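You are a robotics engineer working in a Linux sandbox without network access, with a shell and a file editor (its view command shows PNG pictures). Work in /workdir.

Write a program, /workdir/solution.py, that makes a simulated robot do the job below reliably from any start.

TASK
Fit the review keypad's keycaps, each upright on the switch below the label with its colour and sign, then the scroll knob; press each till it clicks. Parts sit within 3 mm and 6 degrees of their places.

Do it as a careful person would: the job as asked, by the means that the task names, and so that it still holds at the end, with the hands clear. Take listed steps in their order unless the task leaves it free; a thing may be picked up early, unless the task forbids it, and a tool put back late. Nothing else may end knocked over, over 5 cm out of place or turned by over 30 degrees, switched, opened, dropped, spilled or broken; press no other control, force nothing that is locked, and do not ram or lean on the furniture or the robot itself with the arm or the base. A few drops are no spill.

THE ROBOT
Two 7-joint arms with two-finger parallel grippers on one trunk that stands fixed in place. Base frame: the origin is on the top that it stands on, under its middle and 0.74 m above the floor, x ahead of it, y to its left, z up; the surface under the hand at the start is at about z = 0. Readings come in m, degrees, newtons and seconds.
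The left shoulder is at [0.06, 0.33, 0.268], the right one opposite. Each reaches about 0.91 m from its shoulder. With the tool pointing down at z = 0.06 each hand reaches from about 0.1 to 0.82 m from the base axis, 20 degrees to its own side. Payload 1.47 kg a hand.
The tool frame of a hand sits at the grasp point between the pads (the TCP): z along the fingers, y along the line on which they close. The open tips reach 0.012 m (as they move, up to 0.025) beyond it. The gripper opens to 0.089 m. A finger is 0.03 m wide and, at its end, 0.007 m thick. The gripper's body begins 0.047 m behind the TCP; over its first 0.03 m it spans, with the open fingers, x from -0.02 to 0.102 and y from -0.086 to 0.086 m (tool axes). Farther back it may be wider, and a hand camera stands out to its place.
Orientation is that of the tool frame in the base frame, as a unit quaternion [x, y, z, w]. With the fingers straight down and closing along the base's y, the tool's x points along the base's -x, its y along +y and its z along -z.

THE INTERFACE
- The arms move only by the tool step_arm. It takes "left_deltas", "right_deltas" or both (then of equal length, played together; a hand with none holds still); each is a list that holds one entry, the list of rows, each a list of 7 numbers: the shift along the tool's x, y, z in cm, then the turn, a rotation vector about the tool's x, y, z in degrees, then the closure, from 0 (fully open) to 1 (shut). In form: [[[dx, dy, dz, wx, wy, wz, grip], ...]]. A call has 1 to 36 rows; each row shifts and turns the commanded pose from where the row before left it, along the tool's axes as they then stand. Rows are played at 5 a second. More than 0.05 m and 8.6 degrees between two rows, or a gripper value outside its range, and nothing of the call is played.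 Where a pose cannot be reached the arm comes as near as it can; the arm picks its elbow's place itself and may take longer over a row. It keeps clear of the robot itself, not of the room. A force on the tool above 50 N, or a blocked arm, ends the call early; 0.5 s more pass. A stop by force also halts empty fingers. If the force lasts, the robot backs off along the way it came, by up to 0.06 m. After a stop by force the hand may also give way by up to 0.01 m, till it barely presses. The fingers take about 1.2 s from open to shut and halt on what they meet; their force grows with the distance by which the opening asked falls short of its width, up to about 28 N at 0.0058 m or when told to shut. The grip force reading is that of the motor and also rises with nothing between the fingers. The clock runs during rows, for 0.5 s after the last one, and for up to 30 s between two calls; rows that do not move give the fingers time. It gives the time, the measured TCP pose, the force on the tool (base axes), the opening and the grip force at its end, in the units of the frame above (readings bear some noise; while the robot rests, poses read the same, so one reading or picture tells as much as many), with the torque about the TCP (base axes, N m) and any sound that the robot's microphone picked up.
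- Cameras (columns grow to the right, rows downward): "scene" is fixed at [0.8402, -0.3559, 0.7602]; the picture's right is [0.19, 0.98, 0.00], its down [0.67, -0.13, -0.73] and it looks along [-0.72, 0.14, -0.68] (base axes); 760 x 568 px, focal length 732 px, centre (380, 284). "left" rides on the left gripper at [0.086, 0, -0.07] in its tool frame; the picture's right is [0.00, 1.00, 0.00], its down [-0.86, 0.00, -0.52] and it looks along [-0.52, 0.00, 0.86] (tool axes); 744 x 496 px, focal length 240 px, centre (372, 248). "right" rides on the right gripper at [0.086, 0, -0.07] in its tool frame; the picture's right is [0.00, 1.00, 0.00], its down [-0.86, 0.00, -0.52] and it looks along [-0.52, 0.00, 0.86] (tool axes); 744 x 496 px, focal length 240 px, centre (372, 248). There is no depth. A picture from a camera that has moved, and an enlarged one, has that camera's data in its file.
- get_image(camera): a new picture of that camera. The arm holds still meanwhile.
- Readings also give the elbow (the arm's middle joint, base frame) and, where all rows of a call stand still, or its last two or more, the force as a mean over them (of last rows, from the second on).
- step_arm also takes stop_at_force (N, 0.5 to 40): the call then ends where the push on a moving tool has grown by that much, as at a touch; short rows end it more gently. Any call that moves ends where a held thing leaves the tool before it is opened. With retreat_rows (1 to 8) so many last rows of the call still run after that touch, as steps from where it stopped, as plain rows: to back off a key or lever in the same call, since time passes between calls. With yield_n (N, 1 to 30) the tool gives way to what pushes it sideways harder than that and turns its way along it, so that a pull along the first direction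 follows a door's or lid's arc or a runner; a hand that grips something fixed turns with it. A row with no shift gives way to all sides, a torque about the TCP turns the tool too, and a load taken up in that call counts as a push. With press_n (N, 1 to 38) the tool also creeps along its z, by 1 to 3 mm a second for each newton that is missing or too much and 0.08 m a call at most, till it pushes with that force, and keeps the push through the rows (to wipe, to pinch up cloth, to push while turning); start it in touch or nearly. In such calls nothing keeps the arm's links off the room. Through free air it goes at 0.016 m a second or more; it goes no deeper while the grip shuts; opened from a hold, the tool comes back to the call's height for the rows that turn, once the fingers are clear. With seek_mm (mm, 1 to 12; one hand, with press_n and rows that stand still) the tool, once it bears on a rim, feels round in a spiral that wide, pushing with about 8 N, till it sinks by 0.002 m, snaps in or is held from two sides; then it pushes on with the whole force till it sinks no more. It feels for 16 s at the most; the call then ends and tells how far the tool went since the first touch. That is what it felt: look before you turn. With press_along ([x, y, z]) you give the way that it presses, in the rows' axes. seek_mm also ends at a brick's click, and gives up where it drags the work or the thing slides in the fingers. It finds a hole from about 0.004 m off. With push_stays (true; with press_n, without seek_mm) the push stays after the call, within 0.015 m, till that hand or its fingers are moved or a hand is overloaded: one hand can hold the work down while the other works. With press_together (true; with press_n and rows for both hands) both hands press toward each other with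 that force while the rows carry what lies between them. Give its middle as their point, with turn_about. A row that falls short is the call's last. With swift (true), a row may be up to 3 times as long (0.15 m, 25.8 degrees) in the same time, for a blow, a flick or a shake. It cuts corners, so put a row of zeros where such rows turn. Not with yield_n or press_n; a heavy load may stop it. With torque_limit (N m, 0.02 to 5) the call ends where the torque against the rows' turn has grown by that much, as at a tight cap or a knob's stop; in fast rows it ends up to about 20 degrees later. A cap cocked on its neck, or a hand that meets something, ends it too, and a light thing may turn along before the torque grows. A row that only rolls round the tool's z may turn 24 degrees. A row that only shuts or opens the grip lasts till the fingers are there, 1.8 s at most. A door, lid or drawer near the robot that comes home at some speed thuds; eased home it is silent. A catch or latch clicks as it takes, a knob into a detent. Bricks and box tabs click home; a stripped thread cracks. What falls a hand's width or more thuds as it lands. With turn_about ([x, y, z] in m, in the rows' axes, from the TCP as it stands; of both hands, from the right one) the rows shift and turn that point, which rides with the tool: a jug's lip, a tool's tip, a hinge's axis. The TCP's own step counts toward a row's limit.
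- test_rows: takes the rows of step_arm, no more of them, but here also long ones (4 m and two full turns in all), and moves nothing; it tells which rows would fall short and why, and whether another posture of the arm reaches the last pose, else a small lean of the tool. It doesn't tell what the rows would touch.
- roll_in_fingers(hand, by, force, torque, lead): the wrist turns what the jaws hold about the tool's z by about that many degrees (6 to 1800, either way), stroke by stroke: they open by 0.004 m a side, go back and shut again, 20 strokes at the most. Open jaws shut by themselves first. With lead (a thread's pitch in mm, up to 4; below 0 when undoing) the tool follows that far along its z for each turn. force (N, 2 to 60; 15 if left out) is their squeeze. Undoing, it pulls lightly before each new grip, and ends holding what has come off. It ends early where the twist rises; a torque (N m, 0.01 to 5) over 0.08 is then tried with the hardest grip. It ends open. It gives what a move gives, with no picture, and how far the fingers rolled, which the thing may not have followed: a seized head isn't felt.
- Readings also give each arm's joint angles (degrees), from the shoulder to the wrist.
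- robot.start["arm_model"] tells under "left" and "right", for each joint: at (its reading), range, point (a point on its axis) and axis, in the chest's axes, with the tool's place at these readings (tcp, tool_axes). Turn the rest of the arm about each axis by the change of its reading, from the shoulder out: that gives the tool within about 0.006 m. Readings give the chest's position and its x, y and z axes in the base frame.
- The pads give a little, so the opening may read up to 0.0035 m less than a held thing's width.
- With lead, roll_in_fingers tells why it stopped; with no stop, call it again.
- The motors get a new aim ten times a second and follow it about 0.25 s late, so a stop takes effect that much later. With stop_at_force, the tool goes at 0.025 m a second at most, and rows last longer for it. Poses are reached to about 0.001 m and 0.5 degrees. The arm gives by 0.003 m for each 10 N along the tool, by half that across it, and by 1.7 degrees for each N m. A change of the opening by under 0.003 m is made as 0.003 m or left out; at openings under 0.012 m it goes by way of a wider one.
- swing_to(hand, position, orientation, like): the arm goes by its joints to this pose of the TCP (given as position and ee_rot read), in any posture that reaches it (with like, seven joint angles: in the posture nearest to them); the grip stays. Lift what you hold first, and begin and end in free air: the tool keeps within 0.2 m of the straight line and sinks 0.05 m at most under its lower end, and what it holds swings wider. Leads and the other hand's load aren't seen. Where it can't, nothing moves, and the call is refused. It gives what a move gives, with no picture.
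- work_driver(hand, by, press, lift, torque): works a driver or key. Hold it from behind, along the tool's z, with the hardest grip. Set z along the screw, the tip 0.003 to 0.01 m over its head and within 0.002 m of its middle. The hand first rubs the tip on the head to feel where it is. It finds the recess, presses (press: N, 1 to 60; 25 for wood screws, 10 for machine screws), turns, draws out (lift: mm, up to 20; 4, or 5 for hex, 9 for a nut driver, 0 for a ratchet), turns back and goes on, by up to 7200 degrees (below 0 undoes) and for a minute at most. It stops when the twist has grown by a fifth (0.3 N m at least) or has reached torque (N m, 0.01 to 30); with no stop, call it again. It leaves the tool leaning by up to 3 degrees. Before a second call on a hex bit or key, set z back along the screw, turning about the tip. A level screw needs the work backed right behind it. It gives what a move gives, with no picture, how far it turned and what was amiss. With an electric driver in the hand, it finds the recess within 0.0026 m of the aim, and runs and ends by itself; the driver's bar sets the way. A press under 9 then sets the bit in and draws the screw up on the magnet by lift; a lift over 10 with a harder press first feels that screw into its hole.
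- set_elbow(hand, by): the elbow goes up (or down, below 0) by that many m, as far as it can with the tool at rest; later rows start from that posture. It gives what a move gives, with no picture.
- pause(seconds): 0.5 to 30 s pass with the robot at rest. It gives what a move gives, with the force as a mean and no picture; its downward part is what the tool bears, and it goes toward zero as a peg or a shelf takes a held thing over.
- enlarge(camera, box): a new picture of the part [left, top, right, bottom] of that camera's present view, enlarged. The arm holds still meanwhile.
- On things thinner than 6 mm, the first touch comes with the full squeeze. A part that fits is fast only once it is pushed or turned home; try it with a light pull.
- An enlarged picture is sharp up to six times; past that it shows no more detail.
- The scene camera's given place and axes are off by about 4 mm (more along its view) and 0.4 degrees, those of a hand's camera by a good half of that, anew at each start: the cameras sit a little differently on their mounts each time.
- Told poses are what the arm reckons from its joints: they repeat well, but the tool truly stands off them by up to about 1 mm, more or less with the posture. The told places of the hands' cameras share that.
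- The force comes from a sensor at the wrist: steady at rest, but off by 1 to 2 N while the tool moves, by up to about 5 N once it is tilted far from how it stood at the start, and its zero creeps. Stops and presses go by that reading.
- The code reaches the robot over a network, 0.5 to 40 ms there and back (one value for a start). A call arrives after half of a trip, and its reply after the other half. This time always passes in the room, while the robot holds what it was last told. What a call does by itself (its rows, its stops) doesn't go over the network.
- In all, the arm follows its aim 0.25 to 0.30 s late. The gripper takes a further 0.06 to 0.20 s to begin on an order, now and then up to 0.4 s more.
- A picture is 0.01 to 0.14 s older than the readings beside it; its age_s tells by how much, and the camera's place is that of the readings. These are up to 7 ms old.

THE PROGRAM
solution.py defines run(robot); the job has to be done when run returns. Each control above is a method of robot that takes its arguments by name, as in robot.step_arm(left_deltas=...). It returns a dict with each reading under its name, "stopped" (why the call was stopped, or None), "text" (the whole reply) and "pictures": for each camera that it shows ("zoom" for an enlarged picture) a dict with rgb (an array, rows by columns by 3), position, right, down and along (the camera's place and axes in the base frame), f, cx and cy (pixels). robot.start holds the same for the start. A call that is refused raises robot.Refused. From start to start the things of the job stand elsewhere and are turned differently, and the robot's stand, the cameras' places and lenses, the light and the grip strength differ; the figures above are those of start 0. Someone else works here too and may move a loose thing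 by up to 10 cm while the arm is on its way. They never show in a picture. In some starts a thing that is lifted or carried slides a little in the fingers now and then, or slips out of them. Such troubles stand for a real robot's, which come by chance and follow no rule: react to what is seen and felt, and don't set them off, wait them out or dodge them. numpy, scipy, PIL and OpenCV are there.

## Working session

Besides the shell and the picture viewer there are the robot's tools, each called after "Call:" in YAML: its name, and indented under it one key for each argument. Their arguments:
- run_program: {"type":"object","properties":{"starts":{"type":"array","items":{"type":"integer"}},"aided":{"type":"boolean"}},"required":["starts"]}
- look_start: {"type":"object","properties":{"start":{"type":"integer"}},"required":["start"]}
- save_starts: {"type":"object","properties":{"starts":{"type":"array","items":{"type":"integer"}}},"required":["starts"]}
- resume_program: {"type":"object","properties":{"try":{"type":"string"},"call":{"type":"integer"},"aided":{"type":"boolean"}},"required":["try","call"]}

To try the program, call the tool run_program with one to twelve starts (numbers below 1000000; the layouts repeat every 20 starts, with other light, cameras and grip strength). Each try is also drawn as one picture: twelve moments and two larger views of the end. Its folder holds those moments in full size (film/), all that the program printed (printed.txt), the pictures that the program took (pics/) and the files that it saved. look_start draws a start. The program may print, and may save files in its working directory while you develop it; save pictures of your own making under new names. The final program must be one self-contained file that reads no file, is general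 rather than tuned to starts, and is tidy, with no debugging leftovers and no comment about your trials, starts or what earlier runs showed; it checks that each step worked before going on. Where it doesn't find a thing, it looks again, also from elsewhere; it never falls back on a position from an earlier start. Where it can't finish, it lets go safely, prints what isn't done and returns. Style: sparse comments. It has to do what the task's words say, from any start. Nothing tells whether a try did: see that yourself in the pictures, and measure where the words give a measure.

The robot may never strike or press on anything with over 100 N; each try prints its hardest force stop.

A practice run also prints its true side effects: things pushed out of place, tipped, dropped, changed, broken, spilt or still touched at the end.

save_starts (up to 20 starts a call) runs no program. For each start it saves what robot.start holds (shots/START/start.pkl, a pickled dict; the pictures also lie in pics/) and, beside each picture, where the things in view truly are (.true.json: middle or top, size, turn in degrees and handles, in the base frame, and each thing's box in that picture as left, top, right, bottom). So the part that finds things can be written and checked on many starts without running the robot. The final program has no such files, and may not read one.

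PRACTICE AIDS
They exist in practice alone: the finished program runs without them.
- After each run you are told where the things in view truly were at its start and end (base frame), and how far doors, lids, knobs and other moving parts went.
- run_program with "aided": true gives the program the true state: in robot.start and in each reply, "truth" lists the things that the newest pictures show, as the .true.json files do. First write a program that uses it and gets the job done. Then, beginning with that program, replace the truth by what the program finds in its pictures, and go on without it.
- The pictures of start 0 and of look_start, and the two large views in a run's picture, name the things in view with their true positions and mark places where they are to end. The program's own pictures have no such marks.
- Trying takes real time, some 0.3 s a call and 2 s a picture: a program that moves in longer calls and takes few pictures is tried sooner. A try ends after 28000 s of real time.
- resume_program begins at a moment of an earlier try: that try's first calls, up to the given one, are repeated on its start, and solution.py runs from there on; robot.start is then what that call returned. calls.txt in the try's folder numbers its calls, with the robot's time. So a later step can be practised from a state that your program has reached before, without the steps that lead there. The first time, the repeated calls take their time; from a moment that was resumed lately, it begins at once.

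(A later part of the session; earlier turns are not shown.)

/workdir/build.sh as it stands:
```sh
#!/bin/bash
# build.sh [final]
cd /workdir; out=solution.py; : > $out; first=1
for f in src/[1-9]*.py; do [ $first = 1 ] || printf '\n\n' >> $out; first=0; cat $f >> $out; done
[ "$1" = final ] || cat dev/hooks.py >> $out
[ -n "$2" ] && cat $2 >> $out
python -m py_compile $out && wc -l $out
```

Call:
run_program:
  starts: [204,213,219,207,210,209,215,217,206,203,212,208]
  aided: false

```text
start 204: the program ran to its end; ended at 729 s after 627 calls; force stops 0; side effects: none; picture: runs/027_start204/film.png
truly, at the start (base frame, m): review keypad middle [0.207, -0.039, 0.017], turned 82.0 degrees; one-star keycap middle [0.2, -0.19, 0.012], turned -84.0 degrees; two-star keycap middle [0.305, -0.277, 0.012], turned -98.0 degrees; three-star keycap middle [0.253, -0.322, 0.012], turned 0.0 degrees; four-star keycap middle [0.253, -0.234, 0.012], turned -86.0 degrees; five-star keycap middle [0.304, -0.189, 0.012], turned -95.0 degrees; remove keycap middle [0.357, -0.315, 0.012], turned -87.0 degrees; report keycap middle [0.356, -0.195, 0.012], turned -94.0 degrees; reply keycap middle [0.357, -0.255, 0.012], turned -90.0 degrees; up keycap middle [0.201, -0.278, 0.012], turned -90.0 degrees; down keycap middle [0.252, -0.19, 0.012], turned -90.0 degrees; undo keycap middle [0.305, -0.321, 0.012], turned -180.0 degrees; done keycap middle [0.201, -0.234, 0.012], turned -81.0 degrees; scroll knob middle [0.201, -0.322, 0.013], turned -90.0 degrees; rubber stamp middle [0.32, -0.43, 0.039], turned -85.0 degrees; ink pad middle [0.454, -0.43, 0.006], turned -90.0 degrees
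truly, at the end (base frame, m): review keypad middle [0.207, -0.039, 0.017], turned 82.0 degrees; one-star keycap middle [0.16, -0.105, 0.032], turned 82.0 degrees; two-star keycap middle [0.164, -0.077, 0.032], turned 82.0 degrees; three-star keycap middle [0.168, -0.05, 0.032], turned 82.0 degrees; four-star keycap middle [0.172, -0.022, 0.032], turned 82.0 degrees; five-star keycap middle [0.176, 0.006, 0.032], turned 82.0 degrees; remove keycap middle [0.203, -0.102, 0.032], turned 82.0 degrees; report keycap middle [0.21, -0.055, 0.032], turned 82.0 degrees; reply keycap middle [0.216, -0.009, 0.032], turned 82.0 degrees; up keycap middle [0.244, -0.117, 0.032], turned 82.0 degrees; down keycap middle [0.247, -0.089, 0.032], turned 82.0 degrees; undo keycap middle [0.255, -0.034, 0.032], turned 82.0 degrees; done keycap middle [0.259, -0.006, 0.032], turned 82.0 degrees; scroll knob middle [0.185, 0.04, 0.033], turned -6.0 degrees; keycap tray middle [0.279, -0.255, 0.004], turned -90.0 degrees; computer mouse middle [0.425, 0.106, 0.018], turned -77.0 degrees
truly, parts that move: mouse forward button slides from 0 (shut) to 1 (open) mm: -0 at the start, -0 to -0 on the way, -0 at the end; right arrow key slides from 0 (shut) to 1 (open) mm: -0 at the start, -0 to -0 on the way, -0 at the end
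three: the fingers didn't shut on it

start 213: the program ran to its end; ended at 717 s after 645 calls; force stops 0; side effects: none; picture: runs/027_start213/film.png
truly, at the start (base frame, m): review keypad middle [0.188, -0.035, 0.017], turned 114.0 degrees; one-star keycap middle [0.189, -0.24, 0.012], turned -88.0 degrees; two-star keycap middle [0.287, -0.335, 0.012], turned -102.0 degrees; three-star keycap middle [0.232, -0.376, 0.012], turned -4.0 degrees; four-star keycap middle [0.238, -0.288, 0.012], turned -90.0 degrees; five-star keycap middle [0.293, -0.247, 0.012], turned -99.0 degrees; remove keycap middle [0.336, -0.377, 0.012], turned -91.0 degrees; report keycap middle [0.345, -0.257, 0.012], turned -98.0 degrees; reply keycap middle [0.34, -0.317, 0.012], turned -94.0 degrees; up keycap middle [0.183, -0.328, 0.012], turned -94.0 degrees; down keycap middle [0.241, -0.244, 0.012], turned -94.0 degrees; undo keycap middle [0.284, -0.379, 0.012], turned 176.0 degrees; done keycap middle [0.186, -0.284, 0.012], turned -85.0 degrees; scroll knob middle [0.18, -0.372, 0.013], turned -94.0 degrees; mug middle [0.499, -0.09, 0.038], turned -115.0 degrees; lamp button middle [0.703, -0.161, 0.201], slid to -0.0 (shut 0.0, open 0.002)
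truly, at the end (base frame, m): review keypad middle [0.188, -0.035, 0.017], turned 114.0 degrees; one-star keycap middle [0.184, -0.116, 0.032], turned 114.0 degrees; two-star keycap middle [0.172, -0.09, 0.032], turned 114.0 degrees; three-star keycap middle [0.161, -0.065, 0.032], turned 114.0 degrees; four-star keycap middle [0.15, -0.039, 0.032], turned 114.0 degrees; five-star keycap middle [0.138, -0.013, 0.032], turned 114.0 degrees; remove keycap middle [0.218, -0.091, 0.032], turned 114.0 degrees; report keycap middle [0.199, -0.048, 0.032], turned 114.0 degrees; reply keycap middle [0.18, -0.005, 0.032], turned 114.0 degrees; up keycap middle [0.26, -0.082, 0.032], turned 114.0 degrees; down keycap middle [0.249, -0.056, 0.032], turned 114.0 degrees; undo keycap middle [0.227, -0.005, 0.032], turned 113.0 degrees; done keycap middle [0.215, 0.02, 0.032], turned 114.0 degrees; scroll knob middle [0.128, 0.02, 0.033], turned -26.0 degrees; mouse back button middle [0.366, 0.079, 0.027], slid to -0.0 (shut 0.0, open 0.001); computer mouse middle [0.375, 0.056, 0.018], turned -77.0 degrees
truly, parts that move: lamp button slides from 0 (shut) to 2 (open) mm: -0 at the start, -0 to -0 on the way, -0 at the end; letter f key slides from 0 (shut) to 1 (open) mm: -0 at the start, -0 to -0 on the way, -0 at the end; letter d key slides from 0 (shut) to 1 (open) mm: -0 at the start, -0 to -0 on the way, -0 at the end; mouse back button slides from 0 (shut) to 1 (open) mm: -0 at the start, -0 to -0 on the way, -0 at the end; right mouse button slides from 0 (shut) to 1 (open) mm: -0 at the start, -0 to -0 on the way, -0 at the end; right arrow key slides from 0 (shut) to 1 (open) mm: -0 at the start, -0 to -0 on the way, -0 at the end

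start 219: the program ran to its end; ended at 641 s after 563 calls; force stops 0; side effects: none; picture: runs/027_start219/film.png
truly, at the start (base frame, m): review keypad middle [0.261, -0.019, 0.017], turned 89.0 degrees; one-star keycap middle [0.226, -0.176, 0.012], turned -87.0 degrees; two-star keycap middle [0.325, -0.27, 0.012], turned -101.0 degrees; three-star keycap middle [0.271, -0.311, 0.012], turned -3.0 degrees; four-star keycap middle [0.276, -0.223, 0.012], turned -89.0 degrees; five-star keycap middle [0.33, -0.182, 0.012], turned -98.0 degrees; remove keycap middle [0.375, -0.31, 0.012], turned -90.0 degrees; report keycap middle [0.382, -0.191, 0.012], turned -97.0 degrees; reply keycap middle [0.378, -0.251, 0.012], turned -93.0 degrees; up keycap middle [0.221, -0.264, 0.012], turned -93.0 degrees; down keycap middle [0.278, -0.179, 0.012], turned -93.0 degrees; undo keycap middle [0.323, -0.314, 0.012], turned 177.0 degrees; done keycap middle [0.224, -0.22, 0.012], turned -84.0 degrees; scroll knob middle [0.219, -0.308, 0.013], turned -93.0 degrees; mug middle [0.549, -0.04, 0.038], turned -115.0 degrees; right mouse button middle [0.46, 0.089, 0.023], slid to -0.0 (shut 0.0, open 0.001)
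truly, at the end (base frame, m): review keypad middle [0.261, -0.019, 0.017], turned 89.0 degrees; one-star keycap middle [0.223, -0.091, 0.032], turned 89.0 degrees; two-star keycap middle [0.223, -0.063, 0.032], turned 89.0 degrees; three-star keycap middle [0.224, -0.035, 0.032], turned 89.0 degrees; four-star keycap middle [0.224, -0.007, 0.032], turned 90.0 degrees; five-star keycap middle [0.224, 0.021, 0.032], turned 90.0 degrees; remove keycap middle [0.265, -0.082, 0.032], turned 89.0 degrees; report keycap middle [0.266, -0.035, 0.032], turned 89.0 degrees; reply keycap middle [0.266, 0.012, 0.032], turned 90.0 degrees; up keycap middle [0.307, -0.092, 0.032], turned 89.0 degrees; down keycap middle [0.307, -0.064, 0.032], turned 90.0 degrees; undo keycap middle [0.308, -0.008, 0.032], turned 90.0 degrees; done keycap middle [0.308, 0.02, 0.032], turned 89.0 degrees; scroll knob middle [0.228, 0.056, 0.033], turned -49.0 degrees; mouse back button middle [0.416, 0.129, 0.027], slid to -0.0 (shut 0.0, open 0.001); computer mouse middle [0.425, 0.106, 0.018], turned -77.0 degrees
truly, parts that move: right mouse button slides from 0 (shut) to 1 (open) mm: -0 at the start, -0 to -0 on the way, -0 at the end; desk fan vanes turns from 0 (shut) to 180 (open) degrees: 0 at the start, 0 to 0 on the way, 0 at the end; mouse back button slides from 0 (shut) to 1 (open) mm: -0 at the start, -0 to -0 on the way, -0 at the end

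start 207: the program ran to its end; ended at 608 s after 538 calls; force stops 0; side effects: none; picture: runs/027_start207/film.png
truly, at the start (base frame, m): review keypad middle [0.348, -0.038, 0.017], turned -6.0 degrees; one-star keycap middle [0.212, -0.186, 0.012], turned -81.0 degrees; two-star keycap middle [0.32, -0.267, 0.012], turned -95.0 degrees; three-star keycap middle [0.271, -0.314, 0.012], turned 3.0 degrees; four-star keycap middle [0.266, -0.226, 0.012], turned -83.0 degrees; five-star keycap middle [0.315, -0.18, 0.012], turned -92.0 degrees; remove keycap middle [0.375, -0.302, 0.012], turned -84.0 degrees; report keycap middle [0.368, -0.183, 0.012], turned -91.0 degrees; reply keycap middle [0.371, -0.243, 0.012], turned -87.0 degrees; up keycap middle [0.217, -0.273, 0.012], turned -87.0 degrees; down keycap middle [0.264, -0.183, 0.012], turned -87.0 degrees; undo keycap middle [0.323, -0.311, 0.012], turned -177.0 degrees; done keycap middle [0.214, -0.229, 0.012], turned -78.0 degrees; scroll knob middle [0.219, -0.317, 0.013], turned -87.0 degrees; mug middle [0.549, -0.04, 0.038], turned -115.0 degrees; right mouse button middle [0.46, 0.089, 0.023], slid to -0.0 (shut 0.0, open 0.001)
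truly, at the end (base frame, m): review keypad middle [0.348, -0.038, 0.017], turned -6.0 degrees; one-star keycap middle [0.281, 0.007, 0.032], turned -6.0 degrees; two-star keycap middle [0.308, 0.004, 0.032], turned -6.0 degrees; three-star keycap middle [0.336, 0.001, 0.032], turned -5.0 degrees; four-star keycap middle [0.364, -0.002, 0.032], turned -6.0 degrees; five-star keycap middle [0.392, -0.005, 0.032], turned -6.0 degrees; remove keycap middle [0.285, -0.036, 0.032], turned -6.0 degrees; report keycap middle [0.332, -0.041, 0.032], turned -6.0 degrees; reply keycap middle [0.379, -0.046, 0.032], turned -6.0 degrees; up keycap middle [0.272, -0.077, 0.032], turned -6.0 degrees; down keycap middle [0.3, -0.08, 0.032], turned -6.0 degrees; undo keycap middle [0.355, -0.086, 0.032], turned -5.0 degrees; done keycap middle [0.383, -0.089, 0.032], turned -5.0 degrees; scroll knob middle [0.426, -0.013, 0.033], turned -3.0 degrees; right mouse button middle [0.46, 0.089, 0.023], slid to -0.0 (shut 0.0, open 0.001); left mouse button middle [0.455, 0.11, 0.031], slid to -0.0 (shut 0.0, open 0.001)
truly, parts that move: right mouse button slides from 0 (shut) to 1 (open) mm: -0 at the start, -0 to -0 on the way, -0 at the end; left mouse button slides from 0 (shut) to 1 (open) mm: -0 at the start, -0 to -0 on the way, -0 at the end; scroll wheel turns from 0 (shut) to 360 (open) degrees: 0 at the start, 0 to 0 on the way, 0 at the end

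start 210: the program ran to its end; ended at 651 s after 571 calls; force stops 0; side effects: none; picture: runs/027_start210/film.png
truly, at the start (base frame, m): review keypad middle [0.198, 0.028, 0.017], turned -130.0 degrees; one-star keycap middle [0.208, -0.191, 0.012], turned -87.0 degrees; two-star keycap middle [0.308, -0.284, 0.012], turned -101.0 degrees; three-star keycap middle [0.254, -0.325, 0.012], turned -3.0 degrees; four-star keycap middle [0.258, -0.237, 0.012], turned -89.0 degrees; five-star keycap middle [0.312, -0.196, 0.012], turned -98.0 degrees; remove keycap middle [0.358, -0.325, 0.012], turned -90.0 degrees; report keycap middle [0.364, -0.205, 0.012], turned -97.0 degrees; reply keycap middle [0.361, -0.265, 0.012], turned -93.0 degrees; up keycap middle [0.204, -0.279, 0.012], turned -93.0 degrees; down keycap middle [0.26, -0.194, 0.012], turned -93.0 degrees; undo keycap middle [0.306, -0.328, 0.012], turned 177.0 degrees; done keycap middle [0.206, -0.235, 0.012], turned -84.0 degrees; scroll knob middle [0.202, -0.323, 0.013], turned -93.0 degrees; mug middle [0.549, -0.04, 0.038], turned -115.0 degrees; right mouse button middle [0.46, 0.089, 0.023], slid to -0.0 (shut 0.0, open 0.001)
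truly, at the end (base frame, m): review keypad middle [0.198, 0.028, 0.017], turned -130.0 degrees; one-star keycap middle [0.272, 0.06, 0.032], turned -130.0 degrees; two-star keycap middle [0.254, 0.038, 0.032], turned -129.0 degrees; three-star keycap middle [0.236, 0.016, 0.032], turned -129.0 degrees; four-star keycap middle [0.219, -0.005, 0.032], turned -130.0 degrees; five-star keycap middle [0.201, -0.027, 0.032], turned -130.0 degrees; remove keycap middle [0.234, 0.079, 0.032], turned -130.0 degrees; report keycap middle [0.204, 0.043, 0.032], turned -129.0 degrees; reply keycap middle [0.174, 0.007, 0.032], turned -130.0 degrees; up keycap middle [0.207, 0.113, 0.032], turned -130.0 degrees; down keycap middle [0.19, 0.092, 0.032], turned -129.0 degrees; undo keycap middle [0.154, 0.048, 0.032], turned -130.0 degrees; done keycap middle [0.136, 0.027, 0.032], turned -130.0 degrees; scroll knob middle [0.175, -0.051, 0.033], turned -44.0 degrees; mouse back button middle [0.416, 0.129, 0.027], slid to -0.0 (shut 0.0, open 0.001); computer mouse middle [0.425, 0.106, 0.018], turned -77.0 degrees
truly, parts that move: right mouse button slides from 0 (shut) to 1 (open) mm: -0 at the start, -0 to -0 on the way, -0 at the end; mouse back button slides from 0 (shut) to 1 (open) mm: -0 at the start, -0 to -0 on the way, -0 at the end; right arrow key slides from 0 (shut) to 1 (open) mm: -0 at the start, -0 to -0 on the way, -0 at the end; down arrow key slides from 0 (shut) to 1 (open) mm: -0 at the start, -0 to -0 on the way, -0 at the end
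two: the fingers didn't shut on it

start 209: the program ran to its end; ended at 636 s after 558 calls; force stops 0; side effects: none; picture: runs/027_start209/film.png
truly, at the start (base frame, m): review keypad middle [0.212, -0.001, 0.017], turned 111.0 degrees; one-star keycap middle [0.213, -0.206, 0.012], turned -82.0 degrees; two-star keycap middle [0.319, -0.291, 0.012], turned -96.0 degrees; three-star keycap middle [0.268, -0.337, 0.012], turned 2.0 degrees; four-star keycap middle [0.266, -0.249, 0.012], turned -84.0 degrees; five-star keycap middle [0.316, -0.203, 0.012], turned -93.0 degrees; remove keycap middle [0.372, -0.327, 0.012], turned -85.0 degrees; report keycap middle [0.369, -0.207, 0.012], turned -92.0 degrees; reply keycap middle [0.37, -0.267, 0.012], turned -88.0 degrees; up keycap middle [0.215, -0.294, 0.012], turned -88.0 degrees; down keycap middle [0.265, -0.205, 0.012], turned -88.0 degrees; undo keycap middle [0.32, -0.335, 0.012], turned -178.0 degrees; done keycap middle [0.214, -0.25, 0.012], turned -79.0 degrees; scroll knob middle [0.216, -0.338, 0.013], turned -88.0 degrees; mug middle [0.549, -0.04, 0.038], turned -115.0 degrees; right mouse button middle [0.46, 0.089, 0.023], slid to -0.0 (shut 0.0, open 0.001)
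truly, at the end (base frame, m): review keypad middle [0.212, -0.001, 0.017], turned 111.0 degrees; one-star keycap middle [0.203, -0.081, 0.032], turned 111.0 degrees; two-star keycap middle [0.193, -0.055, 0.032], turned 111.0 degrees; three-star keycap middle [0.183, -0.029, 0.032], turned 111.0 degrees; four-star keycap middle [0.173, -0.002, 0.032], turned 111.0 degrees; five-star keycap middle [0.163, 0.024, 0.032], turned 110.0 degrees; remove keycap middle [0.239, -0.058, 0.032], turned 110.0 degrees; report keycap middle [0.222, -0.014, 0.032], turned 111.0 degrees; reply keycap middle [0.206, 0.03, 0.032], turned 111.0 degrees; up keycap middle [0.281, -0.051, 0.032], turned 111.0 degrees; down keycap middle [0.271, -0.025, 0.032], turned 111.0 degrees; undo keycap middle [0.252, 0.027, 0.032], turned 111.0 degrees; done keycap middle [0.242, 0.053, 0.032], turned 110.0 degrees; scroll knob middle [0.155, 0.058, 0.033], turned -23.0 degrees; computer mouse middle [0.425, 0.106, 0.018], turned -77.0 degrees; right mouse button middle [0.46, 0.089, 0.023], slid to -0.0 (shut 0.0, open 0.001)
truly, parts that move: right mouse button slides from 0 (shut) to 1 (open) mm: -0 at the start, -0 to -0 on the way, -0 at the end; desk fan vanes turns from 0 (shut) to 180 (open) degrees: 0 at the start, 0 to 0 on the way, 0 at the end; left mouse button slides from 0 (shut) to 1 (open) mm: -0 at the start, -0 to -0 on the way, -0 at the end; right arrow key slides from 0 (shut) to 1 (open) mm: -0 at the start, -0 to -0 on the way, -0 at the end

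start 215: the program ran to its end; ended at 571 s after 507 calls; force stops 0; side effects: none; picture: runs/027_start215/film.png
truly, at the start (base frame, m): review keypad middle [0.199, -0.122, 0.017], turned -73.0 degrees; one-star keycap middle [0.241, -0.304, 0.012], turned -81.0 degrees; two-star keycap middle [0.35, -0.386, 0.012], turned -95.0 degrees; three-star keycap middle [0.3, -0.433, 0.012], turned 3.0 degrees; four-star keycap middle [0.296, -0.345, 0.012], turned -83.0 degrees; five-star keycap middle [0.345, -0.299, 0.012], turned -92.0 degrees; remove keycap middle [0.404, -0.422, 0.012], turned -84.0 degrees; report keycap middle [0.398, -0.302, 0.012], turned -91.0 degrees; reply keycap middle [0.401, -0.362, 0.012], turned -87.0 degrees; up keycap middle [0.246, -0.392, 0.012], turned -87.0 degrees; down keycap middle [0.293, -0.301, 0.012], turned -87.0 degrees; undo keycap middle [0.352, -0.43, 0.012], turned -177.0 degrees; done keycap middle [0.244, -0.348, 0.012], turned -78.0 degrees; scroll knob middle [0.248, -0.436, 0.013], turned -87.0 degrees; rubber stamp middle [0.32, -0.53, 0.039], turned -85.0 degrees; left mouse button middle [0.455, 0.01, 0.031], slid to -0.0 (shut 0.0, open 0.001)
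truly, at the end (base frame, m): review keypad middle [0.199, -0.122, 0.017], turned -73.0 degrees; one-star keycap middle [0.214, -0.042, 0.032], turned -73.0 degrees; two-star keycap middle [0.222, -0.069, 0.032], turned -73.0 degrees; three-star keycap middle [0.23, -0.096, 0.032], turned -73.0 degrees; four-star keycap middle [0.238, -0.123, 0.032], turned -73.0 degrees; five-star keycap middle [0.247, -0.15, 0.032], turned -73.0 degrees; remove keycap middle [0.176, -0.063, 0.032], turned -73.0 degrees; report keycap middle [0.19, -0.108, 0.032], turned -74.0 degrees; reply keycap middle [0.204, -0.153, 0.032], turned -73.0 degrees; up keycap middle [0.134, -0.067, 0.032], turned -74.0 degrees; down keycap middle [0.142, -0.094, 0.032], turned -73.0 degrees; undo keycap middle [0.158, -0.147, 0.032], turned -73.0 degrees; done keycap middle [0.166, -0.174, 0.032], turned -73.0 degrees; scroll knob middle [0.253, -0.184, 0.033], turned -16.0 degrees; mouse back button middle [0.416, 0.029, 0.027], slid to -0.0 (shut 0.0, open 0.001); computer mouse middle [0.425, 0.006, 0.018], turned -77.0 degrees
truly, parts that move: left mouse button slides from 0 (shut) to 1 (open) mm: -0 at the start, -0 to -0 on the way, -0 at the end; letter z key slides from 0 (shut) to 1 (open) mm: -0 at the start, -0 to -0 on the way, -0 at the end; control key slides from 0 (shut) to 1 (open) mm: -0 at the start, -0 to -0 on the way, -0 at the end; mouse back button slides from 0 (shut) to 1 (open) mm: -0 at the start, -0 to -0 on the way, -0 at the end; right mouse button slides from 0 (shut) to 1 (open) mm: -0 at the start, -0 to -0 on the way, -0 at the end; right arrow key slides from 0 (shut) to 1 (open) mm: -0 at the start, -0 to -0 on the way, -0 at the end; mouse forward button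 slides from 0 (shut) to 1 (open) mm: -0 at the start, -0 to -0 on the way, -0 at the end

start 217: the program ran to its end; ended at 624 s after 533 calls; force stops 0; side effects: none; picture: runs/027_start217/film.png
truly, at the start (base frame, m): review keypad middle [0.255, -0.103, 0.017], turned -7.0 degrees; one-star keycap middle [0.211, -0.251, 0.012], turned -84.0 degrees; two-star keycap middle [0.314, -0.34, 0.012], turned -98.0 degrees; three-star keycap middle [0.262, -0.384, 0.012], turned 0.0 degrees; four-star keycap middle [0.262, -0.296, 0.012], turned -86.0 degrees; five-star keycap middle [0.315, -0.252, 0.012], turned -95.0 degrees; remove keycap middle [0.366, -0.378, 0.012], turned -87.0 degrees; report keycap middle [0.367, -0.258, 0.012], turned -94.0 degrees; reply keycap middle [0.366, -0.318, 0.012], turned -90.0 degrees; up keycap middle [0.21, -0.339, 0.012], turned -90.0 degrees; down keycap middle [0.263, -0.252, 0.012], turned -90.0 degrees; undo keycap middle [0.314, -0.384, 0.012], turned 180.0 degrees; done keycap middle [0.21, -0.295, 0.012], turned -81.0 degrees; scroll knob middle [0.21, -0.383, 0.013], turned -90.0 degrees; mug middle [0.549, -0.09, 0.038], turned -115.0 degrees; right mouse button middle [0.46, 0.039, 0.023], slid to -0.0 (shut 0.0, open 0.001)
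truly, at the end (base frame, m): review keypad middle [0.255, -0.103, 0.017], turned -7.0 degrees; one-star keycap middle [0.188, -0.057, 0.032], turned -7.0 degrees; two-star keycap middle [0.216, -0.06, 0.032], turned -6.0 degrees; three-star keycap middle [0.244, -0.064, 0.032], turned -6.0 degrees; four-star keycap middle [0.272, -0.067, 0.032], turned -7.0 degrees; five-star keycap middle [0.299, -0.071, 0.032], turned -7.0 degrees; remove keycap middle [0.192, -0.1, 0.032], turned -7.0 degrees; report keycap middle [0.239, -0.106, 0.032], turned -7.0 degrees; reply keycap middle [0.285, -0.111, 0.032], turned -7.0 degrees; up keycap middle [0.178, -0.14, 0.032], turned -7.0 degrees; down keycap middle [0.206, -0.144, 0.032], turned -7.0 degrees; undo keycap middle [0.261, -0.151, 0.032], turned -7.0 degrees; done keycap middle [0.289, -0.154, 0.032], turned -8.0 degrees; scroll knob middle [0.334, -0.079, 0.033], turned -7.0 degrees; computer mouse middle [0.425, 0.056, 0.018], turned -77.0 degrees; right mouse button middle [0.46, 0.039, 0.023], slid to -0.0 (shut 0.0, open 0.001)
truly, parts that move: right mouse button slides from 0 (shut) to 1 (open) mm: -0 at the start, -0 to -0 on the way, -0 at the end; mouse forward button slides from 0 (shut) to 1 (open) mm: -0 at the start, -0 to -0 on the way, -0 at the end

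start 206: the program ran to its end; ended at 662 s after 578 calls; force stops 0; side effects: none; picture: runs/027_start206/film.png
truly, at the start (base frame, m): review keypad middle [0.209, -0.035, 0.017], turned -87.0 degrees; one-star keycap middle [0.216, -0.215, 0.012], turned -84.0 degrees; two-star keycap middle [0.32, -0.303, 0.012], turned -98.0 degrees; three-star keycap middle [0.268, -0.347, 0.012], turned 0.0 degrees; four-star keycap middle [0.268, -0.259, 0.012], turned -86.0 degrees; five-star keycap middle [0.32, -0.215, 0.012], turned -95.0 degrees; remove keycap middle [0.372, -0.341, 0.012], turned -87.0 degrees; report keycap middle [0.372, -0.221, 0.012], turned -94.0 degrees; reply keycap middle [0.372, -0.281, 0.012], turned -90.0 degrees; up keycap middle [0.216, -0.303, 0.012], turned -90.0 degrees; down keycap middle [0.268, -0.215, 0.012], turned -90.0 degrees; undo keycap middle [0.32, -0.347, 0.012], turned -180.0 degrees; done keycap middle [0.216, -0.259, 0.012], turned -81.0 degrees; scroll knob middle [0.216, -0.347, 0.013], turned -90.0 degrees; right mouse button middle [0.46, 0.089, 0.023], slid to -0.0 (shut 0.0, open 0.001); left mouse button middle [0.455, 0.11, 0.031], slid to -0.0 (shut 0.0, open 0.001)
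truly, at the end (base frame, m): review keypad middle [0.209, -0.035, 0.017], turned -87.0 degrees; one-star keycap middle [0.242, 0.039, 0.032], turned -87.0 degrees; two-star keycap middle [0.244, 0.011, 0.032], turned -86.0 degrees; three-star keycap middle [0.245, -0.017, 0.032], turned -87.0 degrees; four-star keycap middle [0.246, -0.045, 0.032], turned -87.0 degrees; five-star keycap middle [0.248, -0.073, 0.032], turned -87.0 degrees; remove keycap middle [0.201, 0.028, 0.032], turned -87.0 degrees; report keycap middle [0.203, -0.019, 0.032], turned -87.0 degrees; reply keycap middle [0.205, -0.066, 0.032], turned -87.0 degrees; up keycap middle [0.158, 0.035, 0.032], turned -87.0 degrees; down keycap middle [0.16, 0.007, 0.032], turned -88.0 degrees; undo keycap middle [0.162, -0.049, 0.032], turned -87.0 degrees; done keycap middle [0.164, -0.077, 0.032], turned -88.0 degrees; scroll knob middle [0.245, -0.108, 0.033], turned -87.0 degrees; computer mouse middle [0.425, 0.106, 0.018], turned -77.0 degrees; right mouse button middle [0.46, 0.089, 0.023], slid to -0.0 (shut 0.0, open 0.001)
truly, parts that move: right mouse button slides from 0 (shut) to 1 (open) mm: -0 at the start, -0 to -0 on the way, -0 at the end; left mouse button slides from 0 (shut) to 1 (open) mm: -0 at the start, -0 to -0 on the way, -0 at the end; desk fan vanes turns from 0 (shut) to 180 (open) degrees: 0 at the start, 0 to 0 on the way, 0 at the end; right arrow key slides from 0 (shut) to 1 (open) mm: -0 at the start, -0 to -0 on the way, -0 at the end
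done: the fingers don't get round it

start 203: the program ran to its end; ended at 625 s after 553 calls; force stops 0; side effects: none; picture: runs/027_start203/film.png
truly, at the start (base frame, m): review keypad middle [0.214, 0.049, 0.017], turned 40.0 degrees; one-star keycap middle [0.259, -0.188, 0.012], turned -84.0 degrees; two-star keycap middle [0.363, -0.276, 0.012], turned -98.0 degrees; three-star keycap middle [0.311, -0.32, 0.012], turned 0.0 degrees; four-star keycap middle [0.311, -0.232, 0.012], turned -86.0 degrees; five-star keycap middle [0.363, -0.188, 0.012], turned -95.0 degrees; remove keycap middle [0.415, -0.314, 0.012], turned -87.0 degrees; report keycap middle [0.415, -0.194, 0.012], turned -94.0 degrees; reply keycap middle [0.415, -0.254, 0.012], turned -90.0 degrees; up keycap middle [0.259, -0.276, 0.012], turned -90.0 degrees; down keycap middle [0.311, -0.188, 0.012], turned -90.0 degrees; undo keycap middle [0.363, -0.32, 0.012], turned -180.0 degrees; done keycap middle [0.259, -0.232, 0.012], turned -81.0 degrees; scroll knob middle [0.259, -0.32, 0.013], turned -90.0 degrees; mug middle [0.549, -0.04, 0.038], turned -115.0 degrees; right mouse button middle [0.46, 0.089, 0.023], slid to -0.0 (shut 0.0, open 0.001)
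truly, at the end (base frame, m): review keypad middle [0.214, 0.049, 0.017], turned 40.0 degrees; one-star keycap middle [0.135, 0.03, 0.032], turned 40.0 degrees; two-star keycap middle [0.157, 0.049, 0.032], turned 40.0 degrees; three-star keycap middle [0.178, 0.067, 0.032], turned 41.0 degrees; four-star keycap middle [0.199, 0.085, 0.032], turned 40.0 degrees; five-star keycap middle [0.221, 0.103, 0.032], turned 40.0 degrees; remove keycap middle [0.169, 0.004, 0.032], turned 40.0 degrees; report keycap middle [0.205, 0.035, 0.032], turned 40.0 degrees; reply keycap middle [0.241, 0.065, 0.032], turned 40.0 degrees; up keycap middle [0.19, -0.034, 0.032], turned 40.0 degrees; down keycap middle [0.211, -0.016, 0.032], turned 40.0 degrees; undo keycap middle [0.254, 0.021, 0.032], turned 41.0 degrees; done keycap middle [0.275, 0.039, 0.032], turned 39.0 degrees; scroll knob middle [0.25, 0.122, 0.033], turned -12.0 degrees; mouse back button middle [0.416, 0.129, 0.027], slid to -0.0 (shut 0.0, open 0.001); computer mouse middle [0.425, 0.106, 0.018], turned -77.0 degrees
truly, parts that move: right mouse button slides from 0 (shut) to 1 (open) mm: -0 at the start, -0 to -0 on the way, -0 at the end; mouse back button slides from 0 (shut) to 1 (open) mm: -0 at the start, -0 to -0 on the way, -0 at the end; right arrow key slides from 0 (shut) to 1 (open) mm: -0 at the start, -0 to -0 on the way, -0 at the end

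start 212: the program ran to its end; ended at 590 s after 512 calls; force stops 0; side effects: none; picture: runs/027_start212/film.png
truly, at the start (base frame, m): review keypad middle [0.306, -0.112, 0.017], turned 168.0 degrees; one-star keycap middle [0.214, -0.259, 0.012], turned -84.0 degrees; two-star keycap middle [0.317, -0.347, 0.012], turned -98.0 degrees; three-star keycap middle [0.265, -0.391, 0.012], turned 0.0 degrees; four-star keycap middle [0.266, -0.303, 0.012], turned -86.0 degrees; five-star keycap middle [0.318, -0.259, 0.012], turned -95.0 degrees; remove keycap middle [0.369, -0.385, 0.012], turned -87.0 degrees; report keycap middle [0.37, -0.265, 0.012], turned -94.0 degrees; reply keycap middle [0.369, -0.325, 0.012], turned -90.0 degrees; up keycap middle [0.213, -0.347, 0.012], turned -90.0 degrees; down keycap middle [0.266, -0.259, 0.012], turned -90.0 degrees; undo keycap middle [0.317, -0.391, 0.012], turned 180.0 degrees; done keycap middle [0.214, -0.303, 0.012], turned -81.0 degrees; scroll knob middle [0.213, -0.391, 0.013], turned -90.0 degrees; left mouse button middle [0.455, 0.06, 0.031], slid to -0.0 (shut 0.0, open 0.001); right mouse button middle [0.46, 0.039, 0.023], slid to -0.0 (shut 0.0, open 0.001)
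truly, at the end (base frame, m): review keypad middle [0.306, -0.112, 0.017], turned 168.0 degrees; one-star keycap middle [0.369, -0.163, 0.032], turned 168.0 degrees; two-star keycap middle [0.341, -0.157, 0.032], turned 168.0 degrees; three-star keycap middle [0.314, -0.152, 0.032], turned 168.0 degrees; four-star keycap middle [0.287, -0.146, 0.032], turned 168.0 degrees; five-star keycap middle [0.259, -0.14, 0.032], turned 168.0 degrees; remove keycap middle [0.369, -0.12, 0.032], turned 168.0 degrees; report keycap middle [0.323, -0.11, 0.032], turned 168.0 degrees; reply keycap middle [0.277, -0.101, 0.032], turned 168.0 degrees; up keycap middle [0.386, -0.081, 0.032], turned 168.0 degrees; down keycap middle [0.359, -0.075, 0.032], turned 168.0 degrees; undo keycap middle [0.304, -0.064, 0.032], turned 168.0 degrees; done keycap middle [0.277, -0.058, 0.032], turned 168.0 degrees; scroll knob middle [0.226, -0.129, 0.033], turned -13.0 degrees; keycap tray middle [0.291, -0.325, 0.004], turned -90.0 degrees; highlighter middle [0.505, -0.24, 0.009], turned -75.0 degrees
truly, parts that move: left mouse button slides from 0 (shut) to 1 (open) mm: -0 at the start, -0 to -0 on the way, -0 at the end; right mouse button slides from 0 (shut) to 1 (open) mm: -0 at the start, -0 to -0 on the way, -0 at the end; scroll wheel turns from 0 (shut) to 360 (open) degrees: 0 at the start, 0 to 0 on the way, 0 at the end

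start 208: the program ran to its end; ended at 648 s after 587 calls; force stops 0; side effects: none; picture: runs/027_start208/film.png
truly, at the start (base frame, m): review keypad middle [0.222, 0.046, 0.017], turned -31.0 degrees; one-star keycap middle [0.221, -0.193, 0.012], turned -83.0 degrees; two-star keycap middle [0.327, -0.279, 0.012], turned -97.0 degrees; three-star keycap middle [0.276, -0.324, 0.012], turned 1.0 degrees; four-star keycap middle [0.274, -0.236, 0.012], turned -85.0 degrees; five-star keycap middle [0.325, -0.191, 0.012], turned -94.0 degrees; remove keycap middle [0.38, -0.316, 0.012], turned -86.0 degrees; report keycap middle [0.377, -0.196, 0.012], turned -93.0 degrees; reply keycap middle [0.378, -0.256, 0.012], turned -89.0 degrees; up keycap middle [0.223, -0.281, 0.012], turned -89.0 degrees; down keycap middle [0.273, -0.192, 0.012], turned -89.0 degrees; undo keycap middle [0.328, -0.323, 0.012], turned -179.0 degrees; done keycap middle [0.222, -0.237, 0.012], turned -80.0 degrees; scroll knob middle [0.224, -0.325, 0.013], turned -89.0 degrees; mug middle [0.549, -0.04, 0.038], turned -115.0 degrees; right mouse button middle [0.46, 0.089, 0.023], slid to -0.0 (shut 0.0, open 0.001)
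truly, at the end (base frame, m): review keypad middle [0.222, 0.046, 0.017], turned -31.0 degrees; one-star keycap middle [0.179, 0.114, 0.032], turned -30.0 degrees; two-star keycap middle [0.203, 0.1, 0.032], turned -30.0 degrees; three-star keycap middle [0.227, 0.086, 0.032], turned -31.0 degrees; four-star keycap middle [0.251, 0.071, 0.032], turned -31.0 degrees; five-star keycap middle [0.275, 0.057, 0.032], turned -31.0 degrees; remove keycap middle [0.165, 0.073, 0.032], turned -31.0 degrees; report keycap middle [0.205, 0.049, 0.032], turned -30.0 degrees; reply keycap middle [0.246, 0.026, 0.032], turned -31.0 degrees; up keycap middle [0.136, 0.042, 0.032], turned -31.0 degrees; down keycap middle [0.16, 0.028, 0.032], turned -31.0 degrees; undo keycap middle [0.208, -0.001, 0.032], turned -31.0 degrees; done keycap middle [0.232, -0.015, 0.032], turned -31.0 degrees; scroll knob middle [0.303, 0.036, 0.033], turned -29.0 degrees; mouse back button middle [0.416, 0.129, 0.027], slid to -0.0 (shut 0.0, open 0.001); computer mouse middle [0.425, 0.106, 0.018], turned -77.0 degrees
truly, parts that move: right mouse button slides from 0 (shut) to 1 (open) mm: -0 at the start, -0 to -0 on the way, -0 at the end; mouse back button slides from 0 (shut) to 1 (open) mm: -0 at the start, -0 to -0 on the way, -0 at the end; right arrow key slides from 0 (shut) to 1 (open) mm: -0 at the start, -0 to -0 on the way, -0 at the end; down arrow key slides from 0 (shut) to 1 (open) mm: -0 at the start, -0 to -0 on the way, -0 at the end
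five: it isn't where it was
```

```bash
cd /workdir && ./build.sh final && wc -l solution.py && python -c "import ast;ast.parse(open('solution.py').read())" && grep -n "open(\|debug\|hook\|truth" solution.py | head; diff -r src src_v18 && echo same; ls runs | tail -5
```

```text
1275 solution.py
1275 solution.py
same
027_start212
027_start213
027_start215
027_start217
027_start219
```

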